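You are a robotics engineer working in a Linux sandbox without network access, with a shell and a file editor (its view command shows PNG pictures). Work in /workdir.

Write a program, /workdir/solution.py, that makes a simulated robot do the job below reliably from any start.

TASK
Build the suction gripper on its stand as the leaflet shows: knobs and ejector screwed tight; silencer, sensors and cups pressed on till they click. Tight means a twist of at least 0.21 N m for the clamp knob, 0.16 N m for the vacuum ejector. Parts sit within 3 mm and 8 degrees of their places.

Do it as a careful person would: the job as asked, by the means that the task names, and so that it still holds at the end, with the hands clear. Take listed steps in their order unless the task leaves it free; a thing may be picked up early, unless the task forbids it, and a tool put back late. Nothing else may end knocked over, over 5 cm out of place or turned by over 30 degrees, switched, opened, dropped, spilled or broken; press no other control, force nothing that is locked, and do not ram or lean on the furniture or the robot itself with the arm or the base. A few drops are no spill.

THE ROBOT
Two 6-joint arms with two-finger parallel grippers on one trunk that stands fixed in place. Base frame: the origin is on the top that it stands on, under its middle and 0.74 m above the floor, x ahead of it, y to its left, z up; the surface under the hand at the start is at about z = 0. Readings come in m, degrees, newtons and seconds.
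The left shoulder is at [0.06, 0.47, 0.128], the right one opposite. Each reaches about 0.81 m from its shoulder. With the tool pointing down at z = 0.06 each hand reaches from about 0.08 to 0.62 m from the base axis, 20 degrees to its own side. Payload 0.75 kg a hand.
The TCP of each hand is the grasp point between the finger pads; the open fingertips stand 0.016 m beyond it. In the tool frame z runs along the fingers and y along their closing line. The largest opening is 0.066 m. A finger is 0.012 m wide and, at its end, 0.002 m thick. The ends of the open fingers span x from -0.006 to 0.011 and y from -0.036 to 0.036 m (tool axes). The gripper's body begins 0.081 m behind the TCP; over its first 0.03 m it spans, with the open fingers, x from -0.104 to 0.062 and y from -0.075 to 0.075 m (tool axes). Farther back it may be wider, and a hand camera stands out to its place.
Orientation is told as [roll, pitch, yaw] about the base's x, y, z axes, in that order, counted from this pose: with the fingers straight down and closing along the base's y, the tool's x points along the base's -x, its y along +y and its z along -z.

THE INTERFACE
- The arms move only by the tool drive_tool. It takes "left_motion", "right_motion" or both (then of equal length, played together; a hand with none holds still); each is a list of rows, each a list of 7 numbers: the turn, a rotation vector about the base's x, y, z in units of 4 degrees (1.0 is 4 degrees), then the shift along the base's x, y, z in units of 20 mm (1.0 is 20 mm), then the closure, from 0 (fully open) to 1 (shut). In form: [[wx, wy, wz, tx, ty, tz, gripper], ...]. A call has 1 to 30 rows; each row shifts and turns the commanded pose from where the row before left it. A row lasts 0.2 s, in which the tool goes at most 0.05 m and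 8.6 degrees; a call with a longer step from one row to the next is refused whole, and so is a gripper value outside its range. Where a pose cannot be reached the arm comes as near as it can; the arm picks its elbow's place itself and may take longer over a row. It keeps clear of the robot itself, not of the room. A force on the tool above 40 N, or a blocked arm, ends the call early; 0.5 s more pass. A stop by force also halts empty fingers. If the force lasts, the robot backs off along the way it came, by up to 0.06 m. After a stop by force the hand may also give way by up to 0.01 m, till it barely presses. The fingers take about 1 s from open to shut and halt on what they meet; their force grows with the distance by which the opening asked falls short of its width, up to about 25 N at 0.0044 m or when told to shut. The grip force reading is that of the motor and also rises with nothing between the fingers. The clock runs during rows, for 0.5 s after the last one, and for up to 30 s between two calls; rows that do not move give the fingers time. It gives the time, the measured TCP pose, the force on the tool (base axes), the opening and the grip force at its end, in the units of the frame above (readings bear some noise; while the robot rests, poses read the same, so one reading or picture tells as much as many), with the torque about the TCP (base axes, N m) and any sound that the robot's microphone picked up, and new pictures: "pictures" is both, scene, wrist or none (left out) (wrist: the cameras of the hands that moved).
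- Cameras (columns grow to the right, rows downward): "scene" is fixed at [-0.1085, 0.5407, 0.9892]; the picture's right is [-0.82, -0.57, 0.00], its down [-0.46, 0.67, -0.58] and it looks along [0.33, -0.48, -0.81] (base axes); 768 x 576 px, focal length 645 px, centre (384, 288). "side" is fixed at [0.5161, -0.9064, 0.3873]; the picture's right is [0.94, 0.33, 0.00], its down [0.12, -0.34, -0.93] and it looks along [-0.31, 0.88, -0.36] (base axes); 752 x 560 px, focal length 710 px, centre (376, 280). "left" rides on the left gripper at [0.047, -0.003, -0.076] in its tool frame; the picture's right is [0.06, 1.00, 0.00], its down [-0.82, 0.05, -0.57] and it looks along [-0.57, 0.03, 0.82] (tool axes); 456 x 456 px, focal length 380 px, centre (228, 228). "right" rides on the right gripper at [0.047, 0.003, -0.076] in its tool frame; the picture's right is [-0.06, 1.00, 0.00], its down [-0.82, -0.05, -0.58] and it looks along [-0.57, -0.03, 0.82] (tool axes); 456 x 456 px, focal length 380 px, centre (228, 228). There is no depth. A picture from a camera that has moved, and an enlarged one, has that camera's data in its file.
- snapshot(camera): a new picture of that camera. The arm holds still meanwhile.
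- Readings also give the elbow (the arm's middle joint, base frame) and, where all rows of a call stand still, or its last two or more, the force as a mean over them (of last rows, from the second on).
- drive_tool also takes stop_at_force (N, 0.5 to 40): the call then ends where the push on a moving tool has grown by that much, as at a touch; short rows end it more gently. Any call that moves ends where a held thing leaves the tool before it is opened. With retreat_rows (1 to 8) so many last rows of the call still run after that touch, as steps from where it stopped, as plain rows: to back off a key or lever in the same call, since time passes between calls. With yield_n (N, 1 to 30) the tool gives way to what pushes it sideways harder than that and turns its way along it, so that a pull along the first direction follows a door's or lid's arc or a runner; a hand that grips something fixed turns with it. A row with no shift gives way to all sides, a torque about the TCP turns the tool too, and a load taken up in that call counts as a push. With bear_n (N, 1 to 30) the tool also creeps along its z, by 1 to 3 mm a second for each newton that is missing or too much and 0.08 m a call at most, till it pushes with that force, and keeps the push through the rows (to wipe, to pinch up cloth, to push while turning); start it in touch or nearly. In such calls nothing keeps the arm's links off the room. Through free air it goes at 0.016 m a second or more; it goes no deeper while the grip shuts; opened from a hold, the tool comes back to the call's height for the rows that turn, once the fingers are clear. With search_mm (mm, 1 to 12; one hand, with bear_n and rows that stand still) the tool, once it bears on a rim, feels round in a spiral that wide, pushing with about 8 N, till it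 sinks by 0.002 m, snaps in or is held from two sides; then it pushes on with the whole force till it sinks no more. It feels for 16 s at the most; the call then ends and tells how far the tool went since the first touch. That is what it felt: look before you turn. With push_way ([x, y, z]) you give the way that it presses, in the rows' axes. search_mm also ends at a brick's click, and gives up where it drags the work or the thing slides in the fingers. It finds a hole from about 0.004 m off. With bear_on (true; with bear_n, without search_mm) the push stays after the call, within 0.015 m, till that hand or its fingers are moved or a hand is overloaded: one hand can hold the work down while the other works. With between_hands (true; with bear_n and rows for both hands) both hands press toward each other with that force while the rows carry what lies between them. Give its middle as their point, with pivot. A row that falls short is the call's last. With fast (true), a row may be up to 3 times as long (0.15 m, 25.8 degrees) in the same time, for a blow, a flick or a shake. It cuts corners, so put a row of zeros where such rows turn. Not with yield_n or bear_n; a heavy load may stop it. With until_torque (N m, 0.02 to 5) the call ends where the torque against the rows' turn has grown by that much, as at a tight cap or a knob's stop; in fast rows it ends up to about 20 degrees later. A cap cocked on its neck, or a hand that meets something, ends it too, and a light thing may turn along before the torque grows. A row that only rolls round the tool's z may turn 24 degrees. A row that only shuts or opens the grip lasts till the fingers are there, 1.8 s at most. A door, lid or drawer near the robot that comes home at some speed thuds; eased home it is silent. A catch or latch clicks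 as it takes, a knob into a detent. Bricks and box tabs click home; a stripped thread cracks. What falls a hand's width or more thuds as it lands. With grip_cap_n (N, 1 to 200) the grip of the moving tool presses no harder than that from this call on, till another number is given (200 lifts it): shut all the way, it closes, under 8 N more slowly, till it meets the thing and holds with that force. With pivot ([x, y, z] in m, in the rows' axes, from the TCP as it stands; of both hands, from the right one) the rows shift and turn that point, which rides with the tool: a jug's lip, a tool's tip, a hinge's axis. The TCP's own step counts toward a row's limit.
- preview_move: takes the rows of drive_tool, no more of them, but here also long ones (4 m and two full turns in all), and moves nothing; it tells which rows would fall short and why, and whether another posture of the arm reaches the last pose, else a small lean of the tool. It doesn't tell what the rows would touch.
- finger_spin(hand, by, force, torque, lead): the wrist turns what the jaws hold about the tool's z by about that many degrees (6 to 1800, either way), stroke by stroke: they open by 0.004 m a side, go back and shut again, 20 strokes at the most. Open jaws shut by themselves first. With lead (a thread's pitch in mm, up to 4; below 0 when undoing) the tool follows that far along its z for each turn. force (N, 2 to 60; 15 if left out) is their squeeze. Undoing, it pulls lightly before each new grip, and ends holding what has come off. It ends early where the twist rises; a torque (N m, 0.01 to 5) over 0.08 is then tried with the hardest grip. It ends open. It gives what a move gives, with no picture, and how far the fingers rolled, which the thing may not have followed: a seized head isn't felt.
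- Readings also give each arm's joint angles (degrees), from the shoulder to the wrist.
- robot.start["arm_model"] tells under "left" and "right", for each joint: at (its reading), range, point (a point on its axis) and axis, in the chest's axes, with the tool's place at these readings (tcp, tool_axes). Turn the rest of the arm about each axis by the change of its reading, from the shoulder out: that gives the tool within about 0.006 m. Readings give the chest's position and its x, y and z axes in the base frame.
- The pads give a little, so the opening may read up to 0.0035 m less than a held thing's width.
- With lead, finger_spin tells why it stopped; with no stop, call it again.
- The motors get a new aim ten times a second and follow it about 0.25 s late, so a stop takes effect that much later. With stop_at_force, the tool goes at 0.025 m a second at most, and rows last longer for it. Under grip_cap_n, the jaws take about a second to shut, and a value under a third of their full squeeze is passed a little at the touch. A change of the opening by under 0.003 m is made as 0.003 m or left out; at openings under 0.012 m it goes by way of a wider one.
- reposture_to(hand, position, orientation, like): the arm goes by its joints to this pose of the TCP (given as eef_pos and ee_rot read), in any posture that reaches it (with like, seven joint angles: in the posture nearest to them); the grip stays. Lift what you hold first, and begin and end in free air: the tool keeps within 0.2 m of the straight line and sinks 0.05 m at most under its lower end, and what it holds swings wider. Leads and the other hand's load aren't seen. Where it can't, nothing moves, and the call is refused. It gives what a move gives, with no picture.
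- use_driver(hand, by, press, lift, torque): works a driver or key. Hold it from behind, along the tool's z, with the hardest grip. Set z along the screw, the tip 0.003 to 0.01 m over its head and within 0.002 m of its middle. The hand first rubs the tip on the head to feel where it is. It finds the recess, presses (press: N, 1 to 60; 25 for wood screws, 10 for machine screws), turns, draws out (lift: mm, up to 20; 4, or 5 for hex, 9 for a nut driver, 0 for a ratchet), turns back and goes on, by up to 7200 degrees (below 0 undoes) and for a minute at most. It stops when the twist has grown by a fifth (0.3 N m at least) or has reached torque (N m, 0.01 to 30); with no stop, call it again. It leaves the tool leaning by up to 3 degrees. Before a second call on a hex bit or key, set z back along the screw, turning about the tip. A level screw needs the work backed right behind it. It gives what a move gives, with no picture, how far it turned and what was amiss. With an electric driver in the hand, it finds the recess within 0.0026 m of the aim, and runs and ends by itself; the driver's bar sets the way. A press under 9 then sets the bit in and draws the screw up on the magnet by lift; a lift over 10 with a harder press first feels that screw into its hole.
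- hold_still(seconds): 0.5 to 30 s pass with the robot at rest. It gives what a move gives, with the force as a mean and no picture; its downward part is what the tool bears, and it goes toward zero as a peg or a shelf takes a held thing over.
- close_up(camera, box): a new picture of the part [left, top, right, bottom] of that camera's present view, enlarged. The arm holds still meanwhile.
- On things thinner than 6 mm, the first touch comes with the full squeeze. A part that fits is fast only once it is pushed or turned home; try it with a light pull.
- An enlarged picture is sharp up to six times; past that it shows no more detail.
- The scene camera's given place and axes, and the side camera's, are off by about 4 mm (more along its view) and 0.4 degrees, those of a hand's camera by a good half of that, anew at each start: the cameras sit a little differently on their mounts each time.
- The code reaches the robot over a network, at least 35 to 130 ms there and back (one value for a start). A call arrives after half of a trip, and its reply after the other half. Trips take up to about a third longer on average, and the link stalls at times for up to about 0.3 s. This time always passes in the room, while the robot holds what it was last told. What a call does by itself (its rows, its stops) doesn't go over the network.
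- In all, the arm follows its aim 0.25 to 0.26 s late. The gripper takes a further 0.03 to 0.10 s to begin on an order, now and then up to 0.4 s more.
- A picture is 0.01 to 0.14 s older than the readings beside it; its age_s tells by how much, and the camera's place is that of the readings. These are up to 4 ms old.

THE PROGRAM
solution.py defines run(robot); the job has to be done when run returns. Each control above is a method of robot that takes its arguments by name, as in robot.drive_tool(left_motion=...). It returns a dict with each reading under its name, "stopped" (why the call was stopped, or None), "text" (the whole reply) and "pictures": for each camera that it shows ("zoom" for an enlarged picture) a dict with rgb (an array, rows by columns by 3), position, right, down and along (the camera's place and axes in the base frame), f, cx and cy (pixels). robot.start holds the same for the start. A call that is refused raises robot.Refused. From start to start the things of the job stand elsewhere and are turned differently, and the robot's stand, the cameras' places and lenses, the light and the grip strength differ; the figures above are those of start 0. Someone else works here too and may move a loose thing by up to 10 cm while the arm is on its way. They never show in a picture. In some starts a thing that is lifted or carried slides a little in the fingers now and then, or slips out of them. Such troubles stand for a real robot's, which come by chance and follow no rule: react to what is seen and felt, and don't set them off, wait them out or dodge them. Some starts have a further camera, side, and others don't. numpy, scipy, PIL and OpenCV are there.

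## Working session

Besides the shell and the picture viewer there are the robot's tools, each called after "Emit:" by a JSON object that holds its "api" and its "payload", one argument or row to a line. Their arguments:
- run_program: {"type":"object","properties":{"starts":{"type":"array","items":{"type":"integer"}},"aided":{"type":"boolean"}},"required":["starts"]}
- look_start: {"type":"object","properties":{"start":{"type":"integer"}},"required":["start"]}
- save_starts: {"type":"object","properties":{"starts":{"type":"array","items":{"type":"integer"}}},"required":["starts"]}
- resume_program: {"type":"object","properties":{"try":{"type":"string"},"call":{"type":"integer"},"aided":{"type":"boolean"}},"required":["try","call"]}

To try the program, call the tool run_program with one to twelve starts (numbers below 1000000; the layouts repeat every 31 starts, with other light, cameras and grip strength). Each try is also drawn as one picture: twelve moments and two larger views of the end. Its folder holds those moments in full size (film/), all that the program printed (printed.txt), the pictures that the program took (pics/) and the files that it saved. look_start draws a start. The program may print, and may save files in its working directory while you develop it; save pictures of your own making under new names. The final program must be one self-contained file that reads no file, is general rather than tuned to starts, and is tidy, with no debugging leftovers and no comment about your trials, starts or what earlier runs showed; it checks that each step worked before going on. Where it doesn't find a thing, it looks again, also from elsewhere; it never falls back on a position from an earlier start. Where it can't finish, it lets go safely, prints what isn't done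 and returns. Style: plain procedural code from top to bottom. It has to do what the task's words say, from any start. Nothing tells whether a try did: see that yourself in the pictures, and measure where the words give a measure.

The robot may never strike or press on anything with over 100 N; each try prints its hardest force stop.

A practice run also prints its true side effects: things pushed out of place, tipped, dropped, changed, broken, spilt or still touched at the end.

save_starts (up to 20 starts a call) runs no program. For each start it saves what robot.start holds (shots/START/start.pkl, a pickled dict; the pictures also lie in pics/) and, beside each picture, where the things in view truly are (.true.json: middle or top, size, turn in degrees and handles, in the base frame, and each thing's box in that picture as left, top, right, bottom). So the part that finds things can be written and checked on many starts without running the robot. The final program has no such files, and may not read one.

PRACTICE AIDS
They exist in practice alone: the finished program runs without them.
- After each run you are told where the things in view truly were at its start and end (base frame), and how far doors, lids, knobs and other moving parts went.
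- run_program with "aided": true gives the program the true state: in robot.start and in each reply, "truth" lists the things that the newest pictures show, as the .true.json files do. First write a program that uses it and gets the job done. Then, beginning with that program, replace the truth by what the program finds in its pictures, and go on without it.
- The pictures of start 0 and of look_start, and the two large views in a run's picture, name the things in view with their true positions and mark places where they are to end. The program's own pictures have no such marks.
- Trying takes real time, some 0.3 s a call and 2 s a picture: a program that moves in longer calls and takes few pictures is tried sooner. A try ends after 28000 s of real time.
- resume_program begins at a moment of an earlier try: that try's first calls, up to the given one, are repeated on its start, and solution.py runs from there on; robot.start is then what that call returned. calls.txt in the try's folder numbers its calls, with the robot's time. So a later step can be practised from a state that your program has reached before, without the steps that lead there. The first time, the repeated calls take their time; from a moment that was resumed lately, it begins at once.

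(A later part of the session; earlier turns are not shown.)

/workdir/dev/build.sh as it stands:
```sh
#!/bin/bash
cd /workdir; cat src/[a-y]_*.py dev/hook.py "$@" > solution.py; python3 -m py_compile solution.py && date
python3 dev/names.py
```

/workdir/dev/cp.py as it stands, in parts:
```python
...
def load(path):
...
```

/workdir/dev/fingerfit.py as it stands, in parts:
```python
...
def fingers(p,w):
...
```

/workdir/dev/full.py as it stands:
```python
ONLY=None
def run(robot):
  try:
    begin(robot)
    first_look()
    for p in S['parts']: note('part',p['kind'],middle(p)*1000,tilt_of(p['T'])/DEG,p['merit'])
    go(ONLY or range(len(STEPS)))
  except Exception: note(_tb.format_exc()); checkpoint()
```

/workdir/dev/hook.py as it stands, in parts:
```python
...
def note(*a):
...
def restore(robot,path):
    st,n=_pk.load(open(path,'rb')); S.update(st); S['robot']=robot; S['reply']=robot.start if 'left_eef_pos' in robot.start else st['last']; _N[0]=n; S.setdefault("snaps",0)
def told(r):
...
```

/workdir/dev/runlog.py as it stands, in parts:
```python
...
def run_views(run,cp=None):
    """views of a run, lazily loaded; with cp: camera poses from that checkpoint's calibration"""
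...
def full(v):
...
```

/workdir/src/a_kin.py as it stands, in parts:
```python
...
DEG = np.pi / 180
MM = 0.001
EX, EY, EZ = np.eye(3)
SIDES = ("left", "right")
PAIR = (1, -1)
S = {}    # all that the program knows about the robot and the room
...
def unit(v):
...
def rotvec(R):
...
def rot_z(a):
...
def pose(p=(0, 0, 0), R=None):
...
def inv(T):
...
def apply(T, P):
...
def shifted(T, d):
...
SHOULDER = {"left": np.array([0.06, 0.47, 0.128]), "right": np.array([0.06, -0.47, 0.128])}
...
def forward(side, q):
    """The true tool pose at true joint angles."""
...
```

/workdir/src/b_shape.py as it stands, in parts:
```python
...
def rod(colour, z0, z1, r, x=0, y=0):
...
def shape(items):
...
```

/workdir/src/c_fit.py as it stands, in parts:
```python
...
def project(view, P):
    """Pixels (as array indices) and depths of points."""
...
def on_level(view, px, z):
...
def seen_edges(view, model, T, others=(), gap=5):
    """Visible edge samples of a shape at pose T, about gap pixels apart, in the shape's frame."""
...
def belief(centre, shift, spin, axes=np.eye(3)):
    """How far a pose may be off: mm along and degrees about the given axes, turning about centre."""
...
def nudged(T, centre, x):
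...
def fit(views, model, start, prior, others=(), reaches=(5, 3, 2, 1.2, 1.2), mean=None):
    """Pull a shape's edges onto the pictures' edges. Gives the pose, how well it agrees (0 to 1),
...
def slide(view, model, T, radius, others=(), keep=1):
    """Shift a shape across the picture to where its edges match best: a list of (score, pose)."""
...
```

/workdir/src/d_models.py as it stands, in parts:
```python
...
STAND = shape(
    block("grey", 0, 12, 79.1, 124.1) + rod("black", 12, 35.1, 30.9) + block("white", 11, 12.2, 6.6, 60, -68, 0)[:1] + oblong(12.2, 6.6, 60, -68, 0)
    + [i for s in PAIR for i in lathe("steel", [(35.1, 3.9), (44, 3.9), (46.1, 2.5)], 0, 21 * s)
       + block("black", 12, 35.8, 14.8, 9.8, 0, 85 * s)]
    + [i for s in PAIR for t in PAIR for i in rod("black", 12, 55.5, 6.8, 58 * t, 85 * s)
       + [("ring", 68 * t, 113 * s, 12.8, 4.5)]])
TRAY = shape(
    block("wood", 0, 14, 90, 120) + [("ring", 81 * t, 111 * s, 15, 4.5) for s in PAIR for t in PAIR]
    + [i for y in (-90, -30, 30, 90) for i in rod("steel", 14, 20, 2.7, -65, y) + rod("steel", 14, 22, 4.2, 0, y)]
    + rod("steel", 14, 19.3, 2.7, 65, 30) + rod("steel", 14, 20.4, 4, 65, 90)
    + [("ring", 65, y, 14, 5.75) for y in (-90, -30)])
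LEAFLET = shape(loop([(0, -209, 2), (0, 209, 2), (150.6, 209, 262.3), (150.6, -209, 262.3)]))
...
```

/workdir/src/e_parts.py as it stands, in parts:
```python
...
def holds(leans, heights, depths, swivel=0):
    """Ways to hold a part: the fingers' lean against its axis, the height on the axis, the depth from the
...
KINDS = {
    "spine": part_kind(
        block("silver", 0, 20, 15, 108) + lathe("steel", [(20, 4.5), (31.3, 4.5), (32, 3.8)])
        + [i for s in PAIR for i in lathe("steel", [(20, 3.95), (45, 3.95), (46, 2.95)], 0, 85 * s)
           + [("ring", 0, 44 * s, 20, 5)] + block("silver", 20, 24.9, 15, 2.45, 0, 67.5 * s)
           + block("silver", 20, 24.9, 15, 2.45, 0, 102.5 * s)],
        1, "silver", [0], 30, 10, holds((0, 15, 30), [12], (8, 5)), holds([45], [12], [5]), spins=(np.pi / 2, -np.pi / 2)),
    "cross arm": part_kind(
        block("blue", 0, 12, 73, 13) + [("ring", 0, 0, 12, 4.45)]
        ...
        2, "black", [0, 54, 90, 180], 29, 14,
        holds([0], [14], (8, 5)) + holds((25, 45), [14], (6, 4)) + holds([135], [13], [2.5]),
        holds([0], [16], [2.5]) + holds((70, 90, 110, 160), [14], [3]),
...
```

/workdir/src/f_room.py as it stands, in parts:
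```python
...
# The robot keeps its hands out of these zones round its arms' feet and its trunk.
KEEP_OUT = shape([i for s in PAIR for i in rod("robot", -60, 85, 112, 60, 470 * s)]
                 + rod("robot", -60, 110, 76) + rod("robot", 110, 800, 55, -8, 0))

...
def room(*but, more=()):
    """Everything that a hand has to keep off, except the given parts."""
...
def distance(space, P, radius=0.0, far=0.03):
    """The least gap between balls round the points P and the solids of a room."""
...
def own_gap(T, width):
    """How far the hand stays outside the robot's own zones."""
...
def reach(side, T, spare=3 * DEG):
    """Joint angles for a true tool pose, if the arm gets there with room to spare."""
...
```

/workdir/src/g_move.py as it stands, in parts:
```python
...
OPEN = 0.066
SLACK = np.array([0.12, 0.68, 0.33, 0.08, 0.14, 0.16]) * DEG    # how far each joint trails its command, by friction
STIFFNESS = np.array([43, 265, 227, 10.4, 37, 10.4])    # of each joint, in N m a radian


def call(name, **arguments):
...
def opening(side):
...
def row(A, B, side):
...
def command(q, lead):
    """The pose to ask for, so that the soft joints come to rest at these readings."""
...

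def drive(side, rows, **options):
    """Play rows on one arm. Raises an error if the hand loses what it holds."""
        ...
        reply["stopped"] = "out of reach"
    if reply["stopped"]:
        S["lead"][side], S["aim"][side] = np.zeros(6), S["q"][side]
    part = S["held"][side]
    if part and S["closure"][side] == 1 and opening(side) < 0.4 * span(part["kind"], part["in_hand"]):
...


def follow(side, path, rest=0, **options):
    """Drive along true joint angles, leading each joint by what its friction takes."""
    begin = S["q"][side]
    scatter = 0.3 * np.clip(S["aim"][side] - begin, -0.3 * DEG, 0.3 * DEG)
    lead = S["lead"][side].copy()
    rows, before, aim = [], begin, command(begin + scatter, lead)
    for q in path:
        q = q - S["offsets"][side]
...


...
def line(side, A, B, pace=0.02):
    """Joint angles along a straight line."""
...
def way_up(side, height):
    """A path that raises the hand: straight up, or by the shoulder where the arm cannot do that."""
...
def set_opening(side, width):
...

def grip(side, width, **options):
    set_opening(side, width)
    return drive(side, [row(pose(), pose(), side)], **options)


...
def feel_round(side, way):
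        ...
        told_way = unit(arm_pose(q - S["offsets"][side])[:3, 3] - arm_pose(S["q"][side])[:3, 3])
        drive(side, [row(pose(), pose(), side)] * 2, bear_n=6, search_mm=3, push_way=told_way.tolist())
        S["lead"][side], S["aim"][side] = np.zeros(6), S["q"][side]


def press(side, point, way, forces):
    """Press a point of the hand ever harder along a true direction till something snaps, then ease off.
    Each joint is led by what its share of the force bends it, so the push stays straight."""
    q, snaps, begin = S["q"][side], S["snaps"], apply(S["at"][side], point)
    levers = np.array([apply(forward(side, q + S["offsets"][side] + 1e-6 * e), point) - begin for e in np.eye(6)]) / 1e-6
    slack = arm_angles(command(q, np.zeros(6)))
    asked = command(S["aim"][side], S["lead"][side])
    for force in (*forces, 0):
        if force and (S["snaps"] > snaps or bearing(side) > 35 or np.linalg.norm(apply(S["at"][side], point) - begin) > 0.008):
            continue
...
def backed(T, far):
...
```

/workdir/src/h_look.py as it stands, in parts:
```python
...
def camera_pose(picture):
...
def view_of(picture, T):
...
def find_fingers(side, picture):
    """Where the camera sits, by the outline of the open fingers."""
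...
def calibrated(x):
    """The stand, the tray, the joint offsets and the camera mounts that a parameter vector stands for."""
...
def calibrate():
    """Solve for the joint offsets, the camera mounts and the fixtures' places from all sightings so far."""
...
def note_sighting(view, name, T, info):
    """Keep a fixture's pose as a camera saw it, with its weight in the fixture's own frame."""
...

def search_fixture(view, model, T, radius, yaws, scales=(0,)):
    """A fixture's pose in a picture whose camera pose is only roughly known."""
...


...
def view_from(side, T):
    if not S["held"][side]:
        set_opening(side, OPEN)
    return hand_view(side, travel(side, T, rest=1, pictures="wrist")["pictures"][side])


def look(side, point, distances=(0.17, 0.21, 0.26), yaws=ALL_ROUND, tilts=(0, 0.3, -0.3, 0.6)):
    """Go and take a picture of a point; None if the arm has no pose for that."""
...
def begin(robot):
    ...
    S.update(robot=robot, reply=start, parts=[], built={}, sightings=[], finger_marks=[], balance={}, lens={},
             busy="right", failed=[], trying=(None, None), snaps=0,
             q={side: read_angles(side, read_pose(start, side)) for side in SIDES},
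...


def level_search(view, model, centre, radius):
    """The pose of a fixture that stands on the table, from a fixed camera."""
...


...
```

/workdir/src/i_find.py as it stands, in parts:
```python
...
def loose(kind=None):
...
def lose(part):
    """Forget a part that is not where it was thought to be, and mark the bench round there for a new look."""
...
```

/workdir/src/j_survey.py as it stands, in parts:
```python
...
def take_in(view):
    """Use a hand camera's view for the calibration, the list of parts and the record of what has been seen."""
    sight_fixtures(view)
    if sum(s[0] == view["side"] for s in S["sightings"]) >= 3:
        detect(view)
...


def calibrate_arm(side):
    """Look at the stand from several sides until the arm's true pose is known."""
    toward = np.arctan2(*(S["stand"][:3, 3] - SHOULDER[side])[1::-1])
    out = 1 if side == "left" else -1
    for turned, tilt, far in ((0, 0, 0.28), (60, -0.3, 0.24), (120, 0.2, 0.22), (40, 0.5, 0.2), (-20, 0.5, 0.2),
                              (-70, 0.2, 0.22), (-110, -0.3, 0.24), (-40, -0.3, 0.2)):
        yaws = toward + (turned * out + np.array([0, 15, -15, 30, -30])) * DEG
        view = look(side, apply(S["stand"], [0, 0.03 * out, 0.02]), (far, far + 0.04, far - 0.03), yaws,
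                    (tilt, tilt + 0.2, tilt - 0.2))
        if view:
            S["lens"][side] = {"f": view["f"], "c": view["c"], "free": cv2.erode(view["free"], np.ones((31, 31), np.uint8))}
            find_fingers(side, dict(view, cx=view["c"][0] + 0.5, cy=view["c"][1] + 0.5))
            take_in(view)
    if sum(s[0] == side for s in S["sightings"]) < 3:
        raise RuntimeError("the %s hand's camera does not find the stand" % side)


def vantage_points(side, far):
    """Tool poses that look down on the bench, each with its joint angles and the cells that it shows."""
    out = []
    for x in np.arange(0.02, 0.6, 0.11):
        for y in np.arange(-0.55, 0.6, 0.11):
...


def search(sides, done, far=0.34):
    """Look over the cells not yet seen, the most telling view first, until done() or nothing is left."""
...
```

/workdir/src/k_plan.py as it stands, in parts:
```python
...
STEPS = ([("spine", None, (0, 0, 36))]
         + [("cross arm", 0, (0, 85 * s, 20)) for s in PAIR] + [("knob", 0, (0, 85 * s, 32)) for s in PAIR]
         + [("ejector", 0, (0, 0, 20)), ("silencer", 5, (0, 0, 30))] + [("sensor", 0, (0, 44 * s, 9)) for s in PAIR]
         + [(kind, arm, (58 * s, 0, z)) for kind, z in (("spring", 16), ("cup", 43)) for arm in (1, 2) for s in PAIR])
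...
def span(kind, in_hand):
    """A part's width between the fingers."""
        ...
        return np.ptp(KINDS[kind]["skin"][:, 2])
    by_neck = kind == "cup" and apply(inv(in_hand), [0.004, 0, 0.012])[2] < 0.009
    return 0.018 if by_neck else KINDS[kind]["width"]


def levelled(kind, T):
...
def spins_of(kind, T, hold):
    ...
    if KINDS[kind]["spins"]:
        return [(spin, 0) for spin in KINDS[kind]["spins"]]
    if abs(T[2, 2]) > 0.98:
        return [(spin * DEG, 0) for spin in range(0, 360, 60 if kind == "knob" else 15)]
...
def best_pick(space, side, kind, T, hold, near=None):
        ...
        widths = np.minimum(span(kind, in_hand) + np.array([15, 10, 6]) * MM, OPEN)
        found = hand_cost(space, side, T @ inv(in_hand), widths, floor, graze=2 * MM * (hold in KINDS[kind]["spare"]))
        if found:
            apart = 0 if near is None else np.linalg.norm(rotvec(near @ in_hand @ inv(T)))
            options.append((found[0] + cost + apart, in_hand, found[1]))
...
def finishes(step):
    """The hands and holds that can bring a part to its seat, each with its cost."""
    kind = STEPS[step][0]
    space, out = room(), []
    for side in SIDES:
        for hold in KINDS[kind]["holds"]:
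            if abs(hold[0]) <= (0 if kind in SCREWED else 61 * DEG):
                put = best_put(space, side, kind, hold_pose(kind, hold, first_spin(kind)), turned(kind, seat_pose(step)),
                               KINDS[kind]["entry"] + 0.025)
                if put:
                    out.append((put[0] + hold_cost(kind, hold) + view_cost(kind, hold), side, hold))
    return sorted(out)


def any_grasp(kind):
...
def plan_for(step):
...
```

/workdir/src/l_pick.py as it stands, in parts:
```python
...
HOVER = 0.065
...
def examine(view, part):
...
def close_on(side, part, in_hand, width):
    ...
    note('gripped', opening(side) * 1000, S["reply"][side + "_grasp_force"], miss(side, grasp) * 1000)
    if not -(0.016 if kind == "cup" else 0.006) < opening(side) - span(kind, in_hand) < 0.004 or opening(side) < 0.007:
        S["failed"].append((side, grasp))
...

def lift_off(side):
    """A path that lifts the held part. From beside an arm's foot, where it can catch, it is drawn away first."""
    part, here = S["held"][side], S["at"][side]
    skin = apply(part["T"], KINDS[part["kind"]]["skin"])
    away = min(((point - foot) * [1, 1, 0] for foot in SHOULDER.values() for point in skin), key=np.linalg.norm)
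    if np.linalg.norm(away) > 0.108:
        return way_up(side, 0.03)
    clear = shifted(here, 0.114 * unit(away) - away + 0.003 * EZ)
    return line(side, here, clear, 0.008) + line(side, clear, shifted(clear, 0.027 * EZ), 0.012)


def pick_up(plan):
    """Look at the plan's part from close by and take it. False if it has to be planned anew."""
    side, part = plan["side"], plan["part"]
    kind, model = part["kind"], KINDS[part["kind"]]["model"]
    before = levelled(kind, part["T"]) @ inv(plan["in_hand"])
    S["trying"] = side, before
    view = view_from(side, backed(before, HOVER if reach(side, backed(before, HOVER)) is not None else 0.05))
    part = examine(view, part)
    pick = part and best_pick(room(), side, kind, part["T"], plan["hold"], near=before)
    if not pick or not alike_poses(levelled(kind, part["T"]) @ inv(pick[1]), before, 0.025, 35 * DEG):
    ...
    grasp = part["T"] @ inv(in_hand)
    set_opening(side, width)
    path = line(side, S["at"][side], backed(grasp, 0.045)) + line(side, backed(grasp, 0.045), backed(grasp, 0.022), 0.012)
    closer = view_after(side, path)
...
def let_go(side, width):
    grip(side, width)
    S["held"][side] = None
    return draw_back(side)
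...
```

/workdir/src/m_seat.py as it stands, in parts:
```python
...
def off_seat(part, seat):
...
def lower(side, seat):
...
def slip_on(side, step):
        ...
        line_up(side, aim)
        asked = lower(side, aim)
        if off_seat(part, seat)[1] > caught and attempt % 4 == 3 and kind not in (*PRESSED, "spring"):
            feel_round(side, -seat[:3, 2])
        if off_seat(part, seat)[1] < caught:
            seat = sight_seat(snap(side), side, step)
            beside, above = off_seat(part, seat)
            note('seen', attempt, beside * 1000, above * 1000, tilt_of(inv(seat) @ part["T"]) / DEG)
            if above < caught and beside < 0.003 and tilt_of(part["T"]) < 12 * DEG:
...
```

```bash
cd /workdir && python3 - <<'EOF'
import re
def sub(path, old, new, n=1):
    s=open(path).read()
    assert s.count(old)>=1, (path, old)
    if n==1: assert s.count(old)==1, (path, old, s.count(old))
    open(path,'w').write(s.replace(old,new))
g='src/g_move.py'
sub(g,'''STIFFNESS = np.array([43, 265, 227, 10.4, 37, 10.4])    # of each joint, in N m a radian
''','''STIFFNESS = np.array([43, 265, 227, 10.4, 37, 10.4])    # of each joint, in N m a radian
AFTER_STOP = np.array([0, 0.8, 0.8, 0, 0, 0])    # how a stop leaves the joints led, as a share of their slack
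''')
sub(g,'''    if reply["stopped"]:
        S["lead"][side], S["aim"][side] = np.zeros(6), S["q"][side]
    part''','''    if reply["stopped"]:
        S["lead"][side], S["aim"][side] = AFTER_STOP, S["q"][side]
    part''')
sub(g,'''def drive(side, rows, **options):''','''def last_command(side):
    q = S["q"][side]
    return command(q + 0.3 * np.clip(S["aim"][side] - q, -0.3 * DEG, 0.3 * DEG), S["lead"][side])


def drive(side, rows, **options):''')
sub(g,'''    begin = S["q"][side]
    scatter = 0.3 * np.clip(S["aim"][side] - begin, -0.3 * DEG, 0.3 * DEG)
    lead = S["lead"][side].copy()
    rows, before, aim = [], begin, command(begin + scatter, lead)
''','''    begin, lead = S["q"][side], S["lead"][side]
    rows, before, aim = [], begin, last_command(side)
''')
sub(g,'''def grip(side, width, **options):
    set_opening(side, width)
    return drive(side, [row(pose(), pose(), side)], **options)
''','''def grip(side, width):
    """Open or shut the fingers. First the joints are eased to the middle of their slack, so that they won't creep."""
    ease = row(last_command(side), command(S["q"][side], np.zeros(6)), side)
    S["lead"][side], S["aim"][side] = np.zeros(6), S["q"][side]
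    set_opening(side, width)
    drive(side, [ease, row(pose(), pose(), side)])


def open_up(side):
    """Open the empty hand fully on its next move. From beside the robot's own body it rises first."""
    if S["closure"][side] > 0 and own_gap(S["at"][side], OPEN) < 0.006:
        follow(side, way_up(side, 0.045))
    set_opening(side, OPEN)
''')
sub(g,'''        drive(side, [row(pose(), pose(), side)] * 2, bear_n=6, search_mm=3, push_way=told_way.tolist())
        S["lead"][side], S["aim"][side] = np.zeros(6), S["q"][side]
''','''        drive(side, [row(pose(), pose(), side)] * 2, bear_n=6, search_mm=3, push_way=told_way.tolist())
        S["lead"][side], S["aim"][side] = AFTER_STOP, S["q"][side]


def wobble(side, point):
    """Rock the hand all round about a point of it, so that a part that is caught on a rim walks into place."""
    rest = command(S["aim"][side], S["lead"][side])
    as_told = rest[:3, :3] @ S["at"][side][:3, :3].T
    leans = [3.5 * DEG * min(1, k / 3) * as_told @ rot_z(k * np.pi / 5)[:, 0] for k in range(24)]
    poses = [nudged(rest, apply(rest, point), np.r_[0, 0, 0, lean]) for lean in leans] + [rest] * 2
    drive(side, [row(a, b, side) for a, b in zip(poses, poses[1:])])
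    S["lead"][side] = np.clip(S["lead"][side] + (S["aim"][side] - S["q"][side]) / SLACK, -1, 1)
''')
m='src/m_seat.py'
sub(m,'''        asked = lower(side, aim)
''','''        asked = lower(side, aim)
        if caught < off_seat(part, seat)[1] < entry + 0.003 and not KINDS[kind]["spins"]:
            wobble(side, part["in_hand"][:3, 3])
            note('wobbled', apply(inv(seat), part["T"][:3, 3]) * 1000)
            if off_seat(part, seat)[1] < caught + 0.001:
                asked = lower(side, seat)
''')
f='src/f_room.py'
sub(f,'''KEEP_OUT = shape([i for s in PAIR for i in rod("robot", -60, 85, 112, 60, 470 * s)]
''','''KEEP_OUT = shape([i for s in PAIR for i in rod("robot", -60, 95, 114, 60, 470 * s) + rod("robot", 95, 160, 58, 60, 470 * s)]
''')
h='src/h_look.py'
sub(h,'''    if not S["held"][side]:
        set_opening(side, OPEN)
''','''    if not S["held"][side]:
        open_up(side)
''')
s=open(h).read()
a=s.index('def search_fixture'); b=s.index('    if found:\n        calibrate()')
s=s[:a]+'''def search_fixture(view, model, T, radius, yaws, shifts):
    """A fixture's pose in a picture, from guesses that are turned and shifted in the given ways."""
    guesses = [shifted(T @ pose(R=rot_z(yaw * DEG)), shift) for yaw in yaws for shift in shifts]
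    tries = [found for guess in guesses if len(seen_edges(view, model, guess)[0]) >= 130
             for found in slide(view, model, guess, radius, keep=2)]
    tries.sort(key=lambda t: -t[0])
    fits = [fit([view], model, guess, belief(guess[:3, 3], 20, 6), reaches=(6, 5, 4, 3, 2, 1.2, 1.2))
            for _, guess in tries[:4]]
    return max(fits, key=lambda f: f[1] * (f[2] > 110), default=(T, 0, 0, None))


def sightings_by(side):
    return sum(s[0] == side for s in S["sightings"])


def sight_fixtures(view):
    """Use a view for the calibration, if it shows the stand or the tray. The less is known, the wider the search."""
    side, found = view["side"], False
    known = sightings_by(side)
    for name, model in (("stand", STAND), ("tray", TRAY))[:2 if known else 1]:
        depths = np.outer([0, -0.06, 0.06], S[name][:3, 3] - view["T"][:3, 3])
        searches = [(14, (0,), depths[:1]) if known >= 3 else (50 if known else 150, (-8, -4, 0, 4, 8), depths)]
        if not S["sightings"]:
            searches.append((44, (-5, 0, 5), [(0.04 * i, 0.04 * j, 0) for i in range(-3, 4) for j in range(-4, 5)]))
        for search_as in searches:
            T, agree, count, info = search_fixture(view, model, S[name], *search_as)
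            if agree > 0.58 and count > 110:
                note_sighting(view, name, T, info)
                found = True
                break
'''+s[b:]
open(h,'w').write(s)
j='src/j_survey.py'
sub(j,'''    if sum(s[0] == view["side"] for s in S["sightings"]) >= 3:''','''    if sightings_by(view["side"]) >= 3:''')
s=open(j).read()
a=s.index('def calibrate_arm'); b=s.index('def vantage_points')
s=s[:a]+'''def calibrate_arm(side):
    """Look at the stand from several sides until the arm's true pose is known."""
    out = 1 if side == "left" else -1
    for aside in (0.03, 0.15, -0.12):
        for turned, tilt, far in ((0, 0, 0.28), (60, -0.3, 0.24), (120, 0.2, 0.22), (40, 0.5, 0.2), (-20, 0.5, 0.2),
                                  (-70, 0.2, 0.22), (-110, -0.3, 0.24), (-40, -0.3, 0.2)):
            toward = np.arctan2(*(S["stand"][:3, 3] - SHOULDER[side])[1::-1])
            point = apply(S["stand"], [0, (0.03 if S["sightings"] else aside) * out, 0.02])
            view = look(side, point, (far, far + 0.04, far - 0.03), toward + (turned * out + np.array([0, 15, -15, 30, -30])) * DEG,
                        (tilt, tilt + 0.2, tilt - 0.2))
            if view:
                S["lens"][side] = {"f": view["f"], "c": view["c"], "free": cv2.erode(view["free"], np.ones((31, 31), np.uint8))}
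                find_fingers(side, dict(view, cx=view["c"][0] + 0.5, cy=view["c"][1] + 0.5))
                take_in(view)
        if sightings_by(side) >= 5:
            return
    if sightings_by(side) < 3:
        raise RuntimeError("the %s hand's camera does not find the stand" % side)


'''+s[b:]
open(j,'w').write(s)
l='src/l_pick.py'
s=open(l).read()
a=s.index('def lift_off'); b=s.index('def pick_up')
s=s[:a]+'''def lift_off(side):
    """A path that lifts the held part. From beside an arm's foot, where it can catch, it is drawn away first."""
    part, here, space = S["held"][side], S["at"][side], room()
    skin = apply(part["T"], KINDS[part["kind"]]["skin"])
    away = min(((point - foot[:3, 3]) * [1, 1, 0] for foot in S["base"].values() for point in skin), key=np.linalg.norm)
    if np.linalg.norm(away) > 0.122:
        return way_up(side, 0.03)
    ways = [rot_z(a) @ (0.126 * unit(away) - away) / np.cos(a) + 0.003 * EZ for a in np.array([0, 25, -25, 50, -50]) * DEG]
    clear = shifted(here, max(ways, key=lambda way: distance(space, skin + way, far=0.003)))
    return line(side, here, clear, 0.008) + line(side, clear, shifted(clear, 0.027 * EZ), 0.012)


def hover(side, grasp):
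    """The pose before a grasp from which the open hand looks at the part."""
    poses = [backed(grasp, far) for far in (HOVER, 0.05, 0.085, 0.105)]
    return max(poses, key=lambda T: -1 if reach(side, T) is None else min(own_gap(T, OPEN), 0.008))


'''+s[b:]
open(l,'w').write(s)
sub(l,'''    view = view_from(side, backed(before, HOVER if reach(side, backed(before, HOVER)) is not None else 0.05))
    part = examine(view, part)
''','''    part = examine(view_from(side, hover(side, before)), part)
''')
sub(l,'''    set_opening(side, width)
    path = line''','''    grip(side, width)
    path = line''')
sub(l,'''or opening(side) < 0.007:''','''or opening(side) < 0.4 * span(kind, in_hand):''')
k='src/k_plan.py'
sub(k,'''    by_neck = kind == "cup" and apply(inv(in_hand), [0.004, 0, 0.012])[2] < 0.009
    return 0.018 if by_neck else KINDS[kind]["width"]
''','''    by_neck = kind == "cup" and apply(inv(in_hand), [0.004, 0, 0.012])[2] < 0.009
    by_stud = kind == "spine" and abs(in_hand[1, 1]) > 0.7
    return 0.018 if by_neck else 0.009 if by_stud else KINDS[kind]["width"]
''')
sub(k,'''        return [(spin, 0) for spin in KINDS[kind]["spins"]]
''','''        return [(spin + (np.pi / 2 if hold[1] > 0.02 else 0), 0) for spin in KINDS[kind]["spins"]]
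''')
sub(k,'''graze=2 * MM * (hold in KINDS[kind]["spare"]))''','''graze=2 * MM * (hold in KINDS[kind]["spare"]),
                          leeway=S["leeway"])''')
sub(h,'snaps=0,','snaps=0, leeway=0.0,')
e='src/e_parts.py'
sub(e,'''holds([45], [12], [5]), spins=(np.pi / 2, -np.pi / 2)),''','''
        holds([45], [12], [5]) + holds((0, 15), [28], [5.5]) + holds([30], [28], [4.5]), spins=(np.pi / 2, -np.pi / 2)),''')
sub(e,'(8, 5)), \n','(8, 5)),\n')
sub(e,'holds([0], [14], (8, 5)) + holds((25, 45)','holds([0], [14], (7, 5)) + holds((25, 45)')
n='src/n_main.py'
sub(n,'''    kind = STEPS[step][0]
    for _ in range(12):
        find_hole()
        if not loose(kind):
            hunt(kind)
            continue
        plan = plan_for(step)
        if not plan:
            raise RuntimeError("no hand can take the %s" % kind)
        if carry_out(plan):
            return plan["side"]
''','''    kind, S["leeway"] = STEPS[step][0], 0.0
    for _ in range(12):
        if not loose(kind):
            hunt(kind)
        find_hole()
        plan = plan_for(step)
        if plan and carry_out(plan):
            return plan["side"]
        if not plan and S["leeway"] > 2.5 * MM:
            for part in loose(kind):
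                lose(part)
            raise RuntimeError("no hand can take the %s" % kind)
        S["leeway"] += 0 if plan else 1.5 * MM
''')
EOF
sed -i 's/S.setdefault("snaps",0)/S.setdefault("snaps",0); S.setdefault("leeway",0.0)/' dev/hook.py
bash dev/build.sh dev/full.py; bash dev/planall.sh
```

```text
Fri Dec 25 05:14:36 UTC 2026
0 [270  10] 19 moves 15s c [] max cost 9.7
1 [319 -38] 23 moves 21s c [] max cost 9.2
2 [270  10] 23 moves 23s c [] max cost 10.1
3 [319  60] 25 moves 31s c [] max cost 12.9
4 [266 107] 22 moves 23s c [] max cost 10.4
5 [318 -38] 23 moves 22s c ['clear-eje:SPAREr-60/5>11,-15,t0(11.7)'] max cost 11.7
6 [271   8] 21 moves 24s c [] max cost 9.2
7 [319  58] 20 moves 20s c ['clear-sen:ENDr-90/5>47,-19,t90(11.7)', 'sil: FAIL[([82, -3, 8], 90)] sen'] max cost 11.7
8 [320 -41] 22 moves 18s c [] max cost 10.4
9 [320 -40] 22 moves 19s c [] max cost 9.4
10 [318  11] 22 moves 17s  [] max cost 9.4
11 [319  60] 22 moves 22s  ['sen: SPAREr+60/4>45,-19,t90(13.1)'] max cost 13.1
12 [319 -38] 22 moves 18s  [] max cost 9.0
13 [269  58] 20 moves 24s  [] max cost 9.0
14 [318  58] 21 moves 28s  ['clear-eje:SPAREl+90/5>20,9,t90(10.8)', 'sen: FAIL[] spr'] max cost 10.8
15 [319 110] 25 moves 76s  [] max cost 10.9
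16 [269 111] 20 moves 21s  [] max cost 10.4
17 [218 108] 23 moves 32s  [] max cost 10.5
18 [319 -38] 21 moves 18s  [] max cost 7.2
19 [320 -39] 24 moves 30s  ['clear-cup:SPAREr-30/4>15,-1,t0(8.5)'] max cost 10.2
20 [319  61] 19 moves 18s  [] max cost 8.3
21 [319 -39] 24 moves 43s  ['clear-sen:SPAREr-90/4>11,5,t90(11.1)'] max cost 11.1
22 [318 109] 19 moves 16s  [] max cost 7.1
23 [319 -41] 24 moves 44s  [] max cost 9.7
24 [319  60] 21 moves 22s  [] max cost 13.1
25 [268 110] 22 moves 49s  ['sen: SPAREr-90/4>6,6,t90(13.5)'] max cost 13.5
26 [220  59] 21 moves 24s  [] max cost 10.0
27 [269 110] 20 moves 48s  [] max cost 11.3
28 [319  58] 22 moves 38s  [] max cost 10.0
29 [319 -38] 23 moves 34s  [] max cost 10.1
30 [265  56] 22 moves 68s  ['spr: SPAREr+0/4>41,-23,t0(8.1)'] max cost 13.0
```

```bash
cd /workdir/dev && cat > fx2.py <<'EOF'
from runlog import *
import sys
def note(*a): pass
for r in sorted(glob.glob('/workdir/runs/02[01]_*')):
    cps=sorted(glob.glob(r+'/cp_*.pkl'),key=lambda f:int(f.split('_')[-1][:-4]))
    st=pickle.load(open(cps[0],'rb'))[0]
    out=[]
    for f in sorted(glob.glob(r+'/pics/*_scene.png'))[:2]:
        p=json.load(open(f[:-4]+'.json')); p['rgb']=cv2.imread(f)[:,:,::-1].copy(); v=view_of(p,camera_pose(p))
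        t0=time.time()
        T,a=level_search(v,STAND,(0.28,0.035),0.16*v['f']/np.linalg.norm(v['T'][:3,3]-[0.3,0,0]))[:2]
        L,b=level_search(v,LEAFLET,(0.5,0.035),130)[:2]
        out.append('stand %s %.2f leaf %s %d %.2f'%(((T[:2,3]-st['stand'][:2,3])*1000).round(),a,((L[:2,3]-st['stand'][:2,3])*1000).round(),rotvec(L)[2]/DEG,b))
    print(r[-2:],' | '.join(out),'| was',((st['leaflet'][:2,3]-st['stand'][:2,3])*1000).round())
EOF
python3 fx2.py
```

```text
Traceback (most recent call last):
  File "/workdir/dev/fx2.py", line 9, in <module>
    p=json.load(open(f[:-4]+'.json')); p['rgb']=cv2.imread(f)[:,:,::-1].copy(); v=view_of(p,camera_pose(p))
                                                                                  ~~~~~~~^^^^^^^^^^^^^^^^^^
  File "<string>", line 12, in view_of
KeyError: 'q'
```

```bash
cd /workdir/dev && cat > fx3.py <<'EOF'
from runlog import *
import sys
def note(*a): pass
for r in sys.argv[1:]:
    r='/workdir/runs/'+r
    cps=sorted(glob.glob(r+'/cp_*.pkl'),key=lambda f:int(f.split('_')[-1][:-4]))
    st=pickle.load(open(cps[0],'rb'))[0]
    V=run_views(r)
    for k in range(3):
        S.clear(); S.update(st); S.update(sightings=[],parts=[],x=np.r_[0.28,0.035,0,0.01,-0.3,np.zeros(35)],finger_marks=S['finger_marks'][:2]); S.update(calibrated(S['x'])); S['held']=dict.fromkeys(SIDES); calibrate()
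        if k==2: S['x'][:2]=0.38,-0.07; S.update(calibrated(S['x']))
        t0=time.time(); res=[]
        for v in V[k:8]:
            w=full(v); w['tool']=forward(w['side'],w['q']+S['offsets'][w['side']]); w['T']=w['tool']@S['mount'][w['side']]
            res.append(int(sight_fixtures(w)))
        print(r[-2:],k,res,len(S['sightings']),(S['stand'][:2,3]*1000).round(),round(time.time()-t0,1))
EOF
python3 fx3.py 021_start66 021_start78 021_start62 020_start43
```

```text
66 0 [1, 1, 1, 1, 1, 1, 1, 1] 11 [275. 110.] 2.4
66 1 [1, 1, 1, 1, 1, 1, 1] 9 [276. 110.] 1.5
66 2 [1, 1, 1, 1, 1, 1] 7 [276. 110.] 1.4
78 0 [1, 1, 1, 1, 1, 1, 1, 1] 10 [279. 101.] 1.6
78 1 [1, 1, 1, 1, 1, 1, 1] 9 [280. 101.] 1.4
78 2 [1, 1, 1, 1, 1, 1] 7 [280. 101.] 1.4
62 0 [1, 1, 1, 1, 1, 1, 1, 1] 8 [258.  18.] 1.0
62 1 [1, 1, 1, 1, 1, 1, 1] 7 [258.  18.] 1.0
62 2 [1, 1, 1, 1, 1, 1] 6 [258.  18.] 1.5
43 0 [1, 1, 1, 1, 1, 1, 1, 1] 8 [320. -39.] 1.1
43 1 [1, 1, 1, 1, 1, 1, 1] 7 [320. -39.] 0.8
43 2 [1, 1, 1, 1, 1, 1] 6 [320. -38.] 1.3
```

```bash
cd /workdir/dev && sed -i "s/^def note(\*a): pass/def note(*a): pass\nS['q']={}/" fx2.py && python3 fx2.py
```

```text
31 stand [ 5. -4.] 0.81 leaf [198. -20.] -1 0.79 | stand [ 5. -5.] 0.88 leaf [198. -20.] -1 0.99 | was [198. -20.]
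32 stand [-2.  8.] 0.76 leaf [185.  34.] -1 0.71 | stand [  -2. -215.] 0.36 leaf [184.  34.] -1 0.72 | was [184.  34.]
33 stand [ 0. -0.] 0.88 leaf [174. -23.] -2 0.72 | stand [ 0. -0.] 0.82 leaf [173. -23.] -2 0.90 | was [173. -23.]
34 stand [-2.  7.] 0.88 leaf [218.  -8.] -1 0.78 | stand [-2.  7.] 0.89 leaf [219.  -7.] -1 0.78 | was [219.  -7.]
36 stand [-10.   2.] 0.88 leaf [205.  99.] -1 0.99 | stand [-10.   1.] 0.88 leaf [205.  99.] -1 0.99 | was [205.  99.]
38 stand [-2.  1.] 0.85 leaf [178.  17.] 6 0.81 | stand [-2.  0.] 0.85 leaf [178.  18.] 6 0.81 | was [178.  17.]
39 stand [-17. -10.] 0.90 leaf [189.   9.] -2 0.98 | stand [-17. -10.] 0.89 leaf [189.   9.] -2 0.97 | was [189.   9.]
42 stand [ 4. -3.] 0.52 leaf [220.  32.] -3 0.87 | stand [ 3. -1.] 0.89 leaf [221.  29.] -2 0.79 | was [221.  30.]
43 stand [-4. -1.] 0.90 leaf [207.  72.] -4 0.99 | stand [-4. -1.] 0.90 leaf [207.  72.] -4 0.99 | was [207.  72.]
45 stand [ 2. -6.] 0.85 leaf [186.  27.] -3 0.92 | stand [ 2. -6.] 0.78 leaf [186.  35.] -3 0.93 | was [186.  35.]
48 stand [ 13. -11.] 0.85 leaf [210. -79.] -3 0.70 | stand [ 13. -12.] 0.67 leaf [213. -83.] -2 0.65 | was [206. -81.]
55 stand [16. -5.] 0.57 leaf [244. -22.] 2 0.67 | stand [15. -3.] 0.86 leaf [239. -22.] 0 0.74 | was [239. -22.]
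62 stand [ 11. -16.] 0.85 leaf [203. -31.] 0 0.99 | stand [ 11. -19.] 0.34 leaf [204. -30.] 0 0.81 | was [203. -31.]
63 stand [-7. 11.] 0.88 leaf [178.  40.] -1 0.97 | stand [-7. 11.] 0.88 leaf [178.  39.] -1 0.97 | was [178.  39.]
64 stand [-1.  1.] 0.81 leaf [174. -15.] 0 0.76 | stand [-1.  3.] 0.66 leaf [190.   3.] 0 0.81 | was [190.   4.]
66 stand [-29. 116.] 0.89 leaf [199. 100.] 0 0.96 | stand [-29. 117.] 0.41 leaf [198. 100.] 0 0.85 | was [199.  99.]
67 stand [-3.  4.] 0.79 leaf [214.  98.] -2 0.80 | stand [-3.  4.] 0.87 leaf [214.  98.] -2 0.98 | was [214.  98.]
69 stand [-11. -10.] 0.82 leaf [170.   8.] 6 0.79 | stand [-11. -10.] 0.82 leaf [169.   6.] 6 0.80 | was [169.   5.]
70 stand [ -3. -13.] 0.88 leaf [200.   8.] -3 0.95 | stand [ -3. -13.] 0.88 leaf [201.   7.] -3 0.99 | was [200.   7.]
72 stand [-11.   3.] 0.90 leaf [186.  91.] 0 0.77 | stand [-11.   3.] 0.91 leaf [185.  91.] 0 0.98 | was [185.  90.]
73 stand [ 1. -7.] 0.85 leaf [218.  22.] -3 0.97 | stand [ 1. -7.] 0.85 leaf [218.  22.] -3 0.97 | was [218.  22.]
74 stand [5. 3.] 0.88 leaf [218.  78.] -5 0.81 | stand [5. 3.] 0.87 leaf [218.  78.] -5 0.82 | was [218.  79.]
75 stand [12.  0.] 0.67 leaf [238. -75.] 1 0.80 | stand [12.  0.] 0.65 leaf [238. -75.] 1 0.93 | was [238. -75.]
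78 stand [-25.  95.] 0.73 leaf [202. 111.] 6 0.68 | stand [-24.  91.] 0.42 leaf [205.  90.] 5 0.62 | was [206.  88.]
```

```bash
cd /workdir && python3 - <<'EOF'
def sub(path, old, new):
    s=open(path).read(); assert s.count(old)==1,(path,old,s.count(old)); open(path,'w').write(s.replace(old,new))
h='src/h_look.py'
s=open(h).read()
a=s.index('def level_search')
s=s[:a]+'''def level_search(view, model, centre, far):
    """The pose of a fixture that stands on the table within so far of a place, from a fixed camera."""
    tries, radius = [], far * view["f"] / np.linalg.norm(view["T"][:3, 3] - (*centre, 0))
    for yaw in range(-12, 13, 4):
        tries += slide(view, model, pose((*centre, 0), rot_z(yaw * DEG)), radius, keep=2)
    tries.sort(key=lambda t: -t[0])
    fits = []
    for _, T in tries[:5]:
        p = on_level(view, project(view, T[:3, 3])[0], 0)[0]
        fits.append(fit([view], model, pose(p, T[:3, :3]), belief(p, (20, 20, 2), (0.3, 0.3, 6)),
                        reaches=(6, 5, 4, 3, 2, 1.2, 1.2))[:2])
    return fits


def find_fixtures():
    """Place the stand and the leaflet roughly, by the scene camera's pictures from the start and from now."""
    pictures = [reply["pictures"]["scene"] for reply in (S["robot"].start, call("snapshot", camera="scene"))]
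    views = [view_of(picture, camera_pose(picture)) for picture in pictures]
    for model, centre, far in ((STAND, S["stand"][:2, 3], 0.16), (LEAFLET, S["stand"][:2, 3] + [0.2, 0], 0.24)):
        fits = [found for view in views for found in level_search(view, model, centre, far)]
        T, agree = max(fits, key=lambda f: f[1], default=(None, 0))
        if model is LEAFLET:
            S["leaflet"] = T if agree > 0.5 else shifted(S["stand"], [0.17, 0, 0])
        elif agree > 0.5:
            S["x"][:3] = T[0, 3], T[1, 3], rotvec(T)[2]
            S.update(calibrated(S["x"]))
'''
open(h,'w').write(s)
EOF
grep -n "scene_view\|level_search" src/*.py dev/*.py | grep -v "^src/h_look" | cut -c1-100; bash dev/build.sh dev/full.py; cat dev/tr.sh dev/n.sh dev/p.sh
```

```text
dev/fx2.py:12:        T,a=level_search(v,STAND,(0.28,0.035),0.16*v['f']/np.linalg.norm(v['T'][:3,3]-
dev/fx2.py:13:        L,b=level_search(v,LEAFLET,(0.5,0.035),130)[:2]
dev/plan1.py:13:            f=level_search(v,STAND,c,100)
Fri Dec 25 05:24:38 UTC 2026
#!/bin/bash
# troubles of a run, compactly
for d in /workdir/runs/$1_start*; do echo "== ${d##*_}"; awk '/=== STEP/{s=$5} /TROUBLE|GONE|UNSURE|FAILED|CAPPED|Error|END/{ $2=""; t=substr($0,1,75); k=t; sub(/^[0-9]+ +/,"",k); if(k==last){n++} else { if(n) printf " x%d",n+1; n=0; printf "\n s%s %s",s,t; last=k} } END{ if(n) printf " x%d",n+1; print ""}' $d/notes.txt | grep -v "^$" | grep -v "KeyError"; done
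#!/bin/bash
# brief notes of a run
grep -v -E "^ *[0-9]+ +[0-9.]+ (feel|seat|at|back|closer|grasp|checkpoint|roll|STOPPED drive_tool stopped in row [0-9]+ .[a-z]+ hand.: (it sank|the torque))" /workdir/runs/$1/notes.txt | sed -E 's/(left|right) joints allow[^|]*\|//; s/the (left|right) tool went since the first touch/went/; s/stopped in row 2 \((left|right) hand\): //' | cut -c1-${2:-170}
#!/bin/bash
awk -v a=$2 -v b=$3 '$1>=a && $1<=b' /workdir/runs/$1/notes.txt | grep -E " (lower|feel|seat|seen|plan|TROUBLE|GONE|wiggle)" | awk '/feel/{f=$0; sub(/.*agree/,"",f); next} /seat/&&!/TROUBLE/{s=$0; sub(/.*seat/,"",s); sub(/\] .*/,"]",s); printf "\n%s F%s S%s ", $1,f,s; next} {x=$0; sub(/^ *[0-9]+ +[0-9.]+ /,"",x); sub(/\] \[.*, /,"] ",x); printf " | %s", x}' | sed -E 's/lower //g; s/shift //; s/turn //; s/, / /g; s/([0-9]\.[0-9])[0-9]+/\1/g' | cut -c1-220; echo
```

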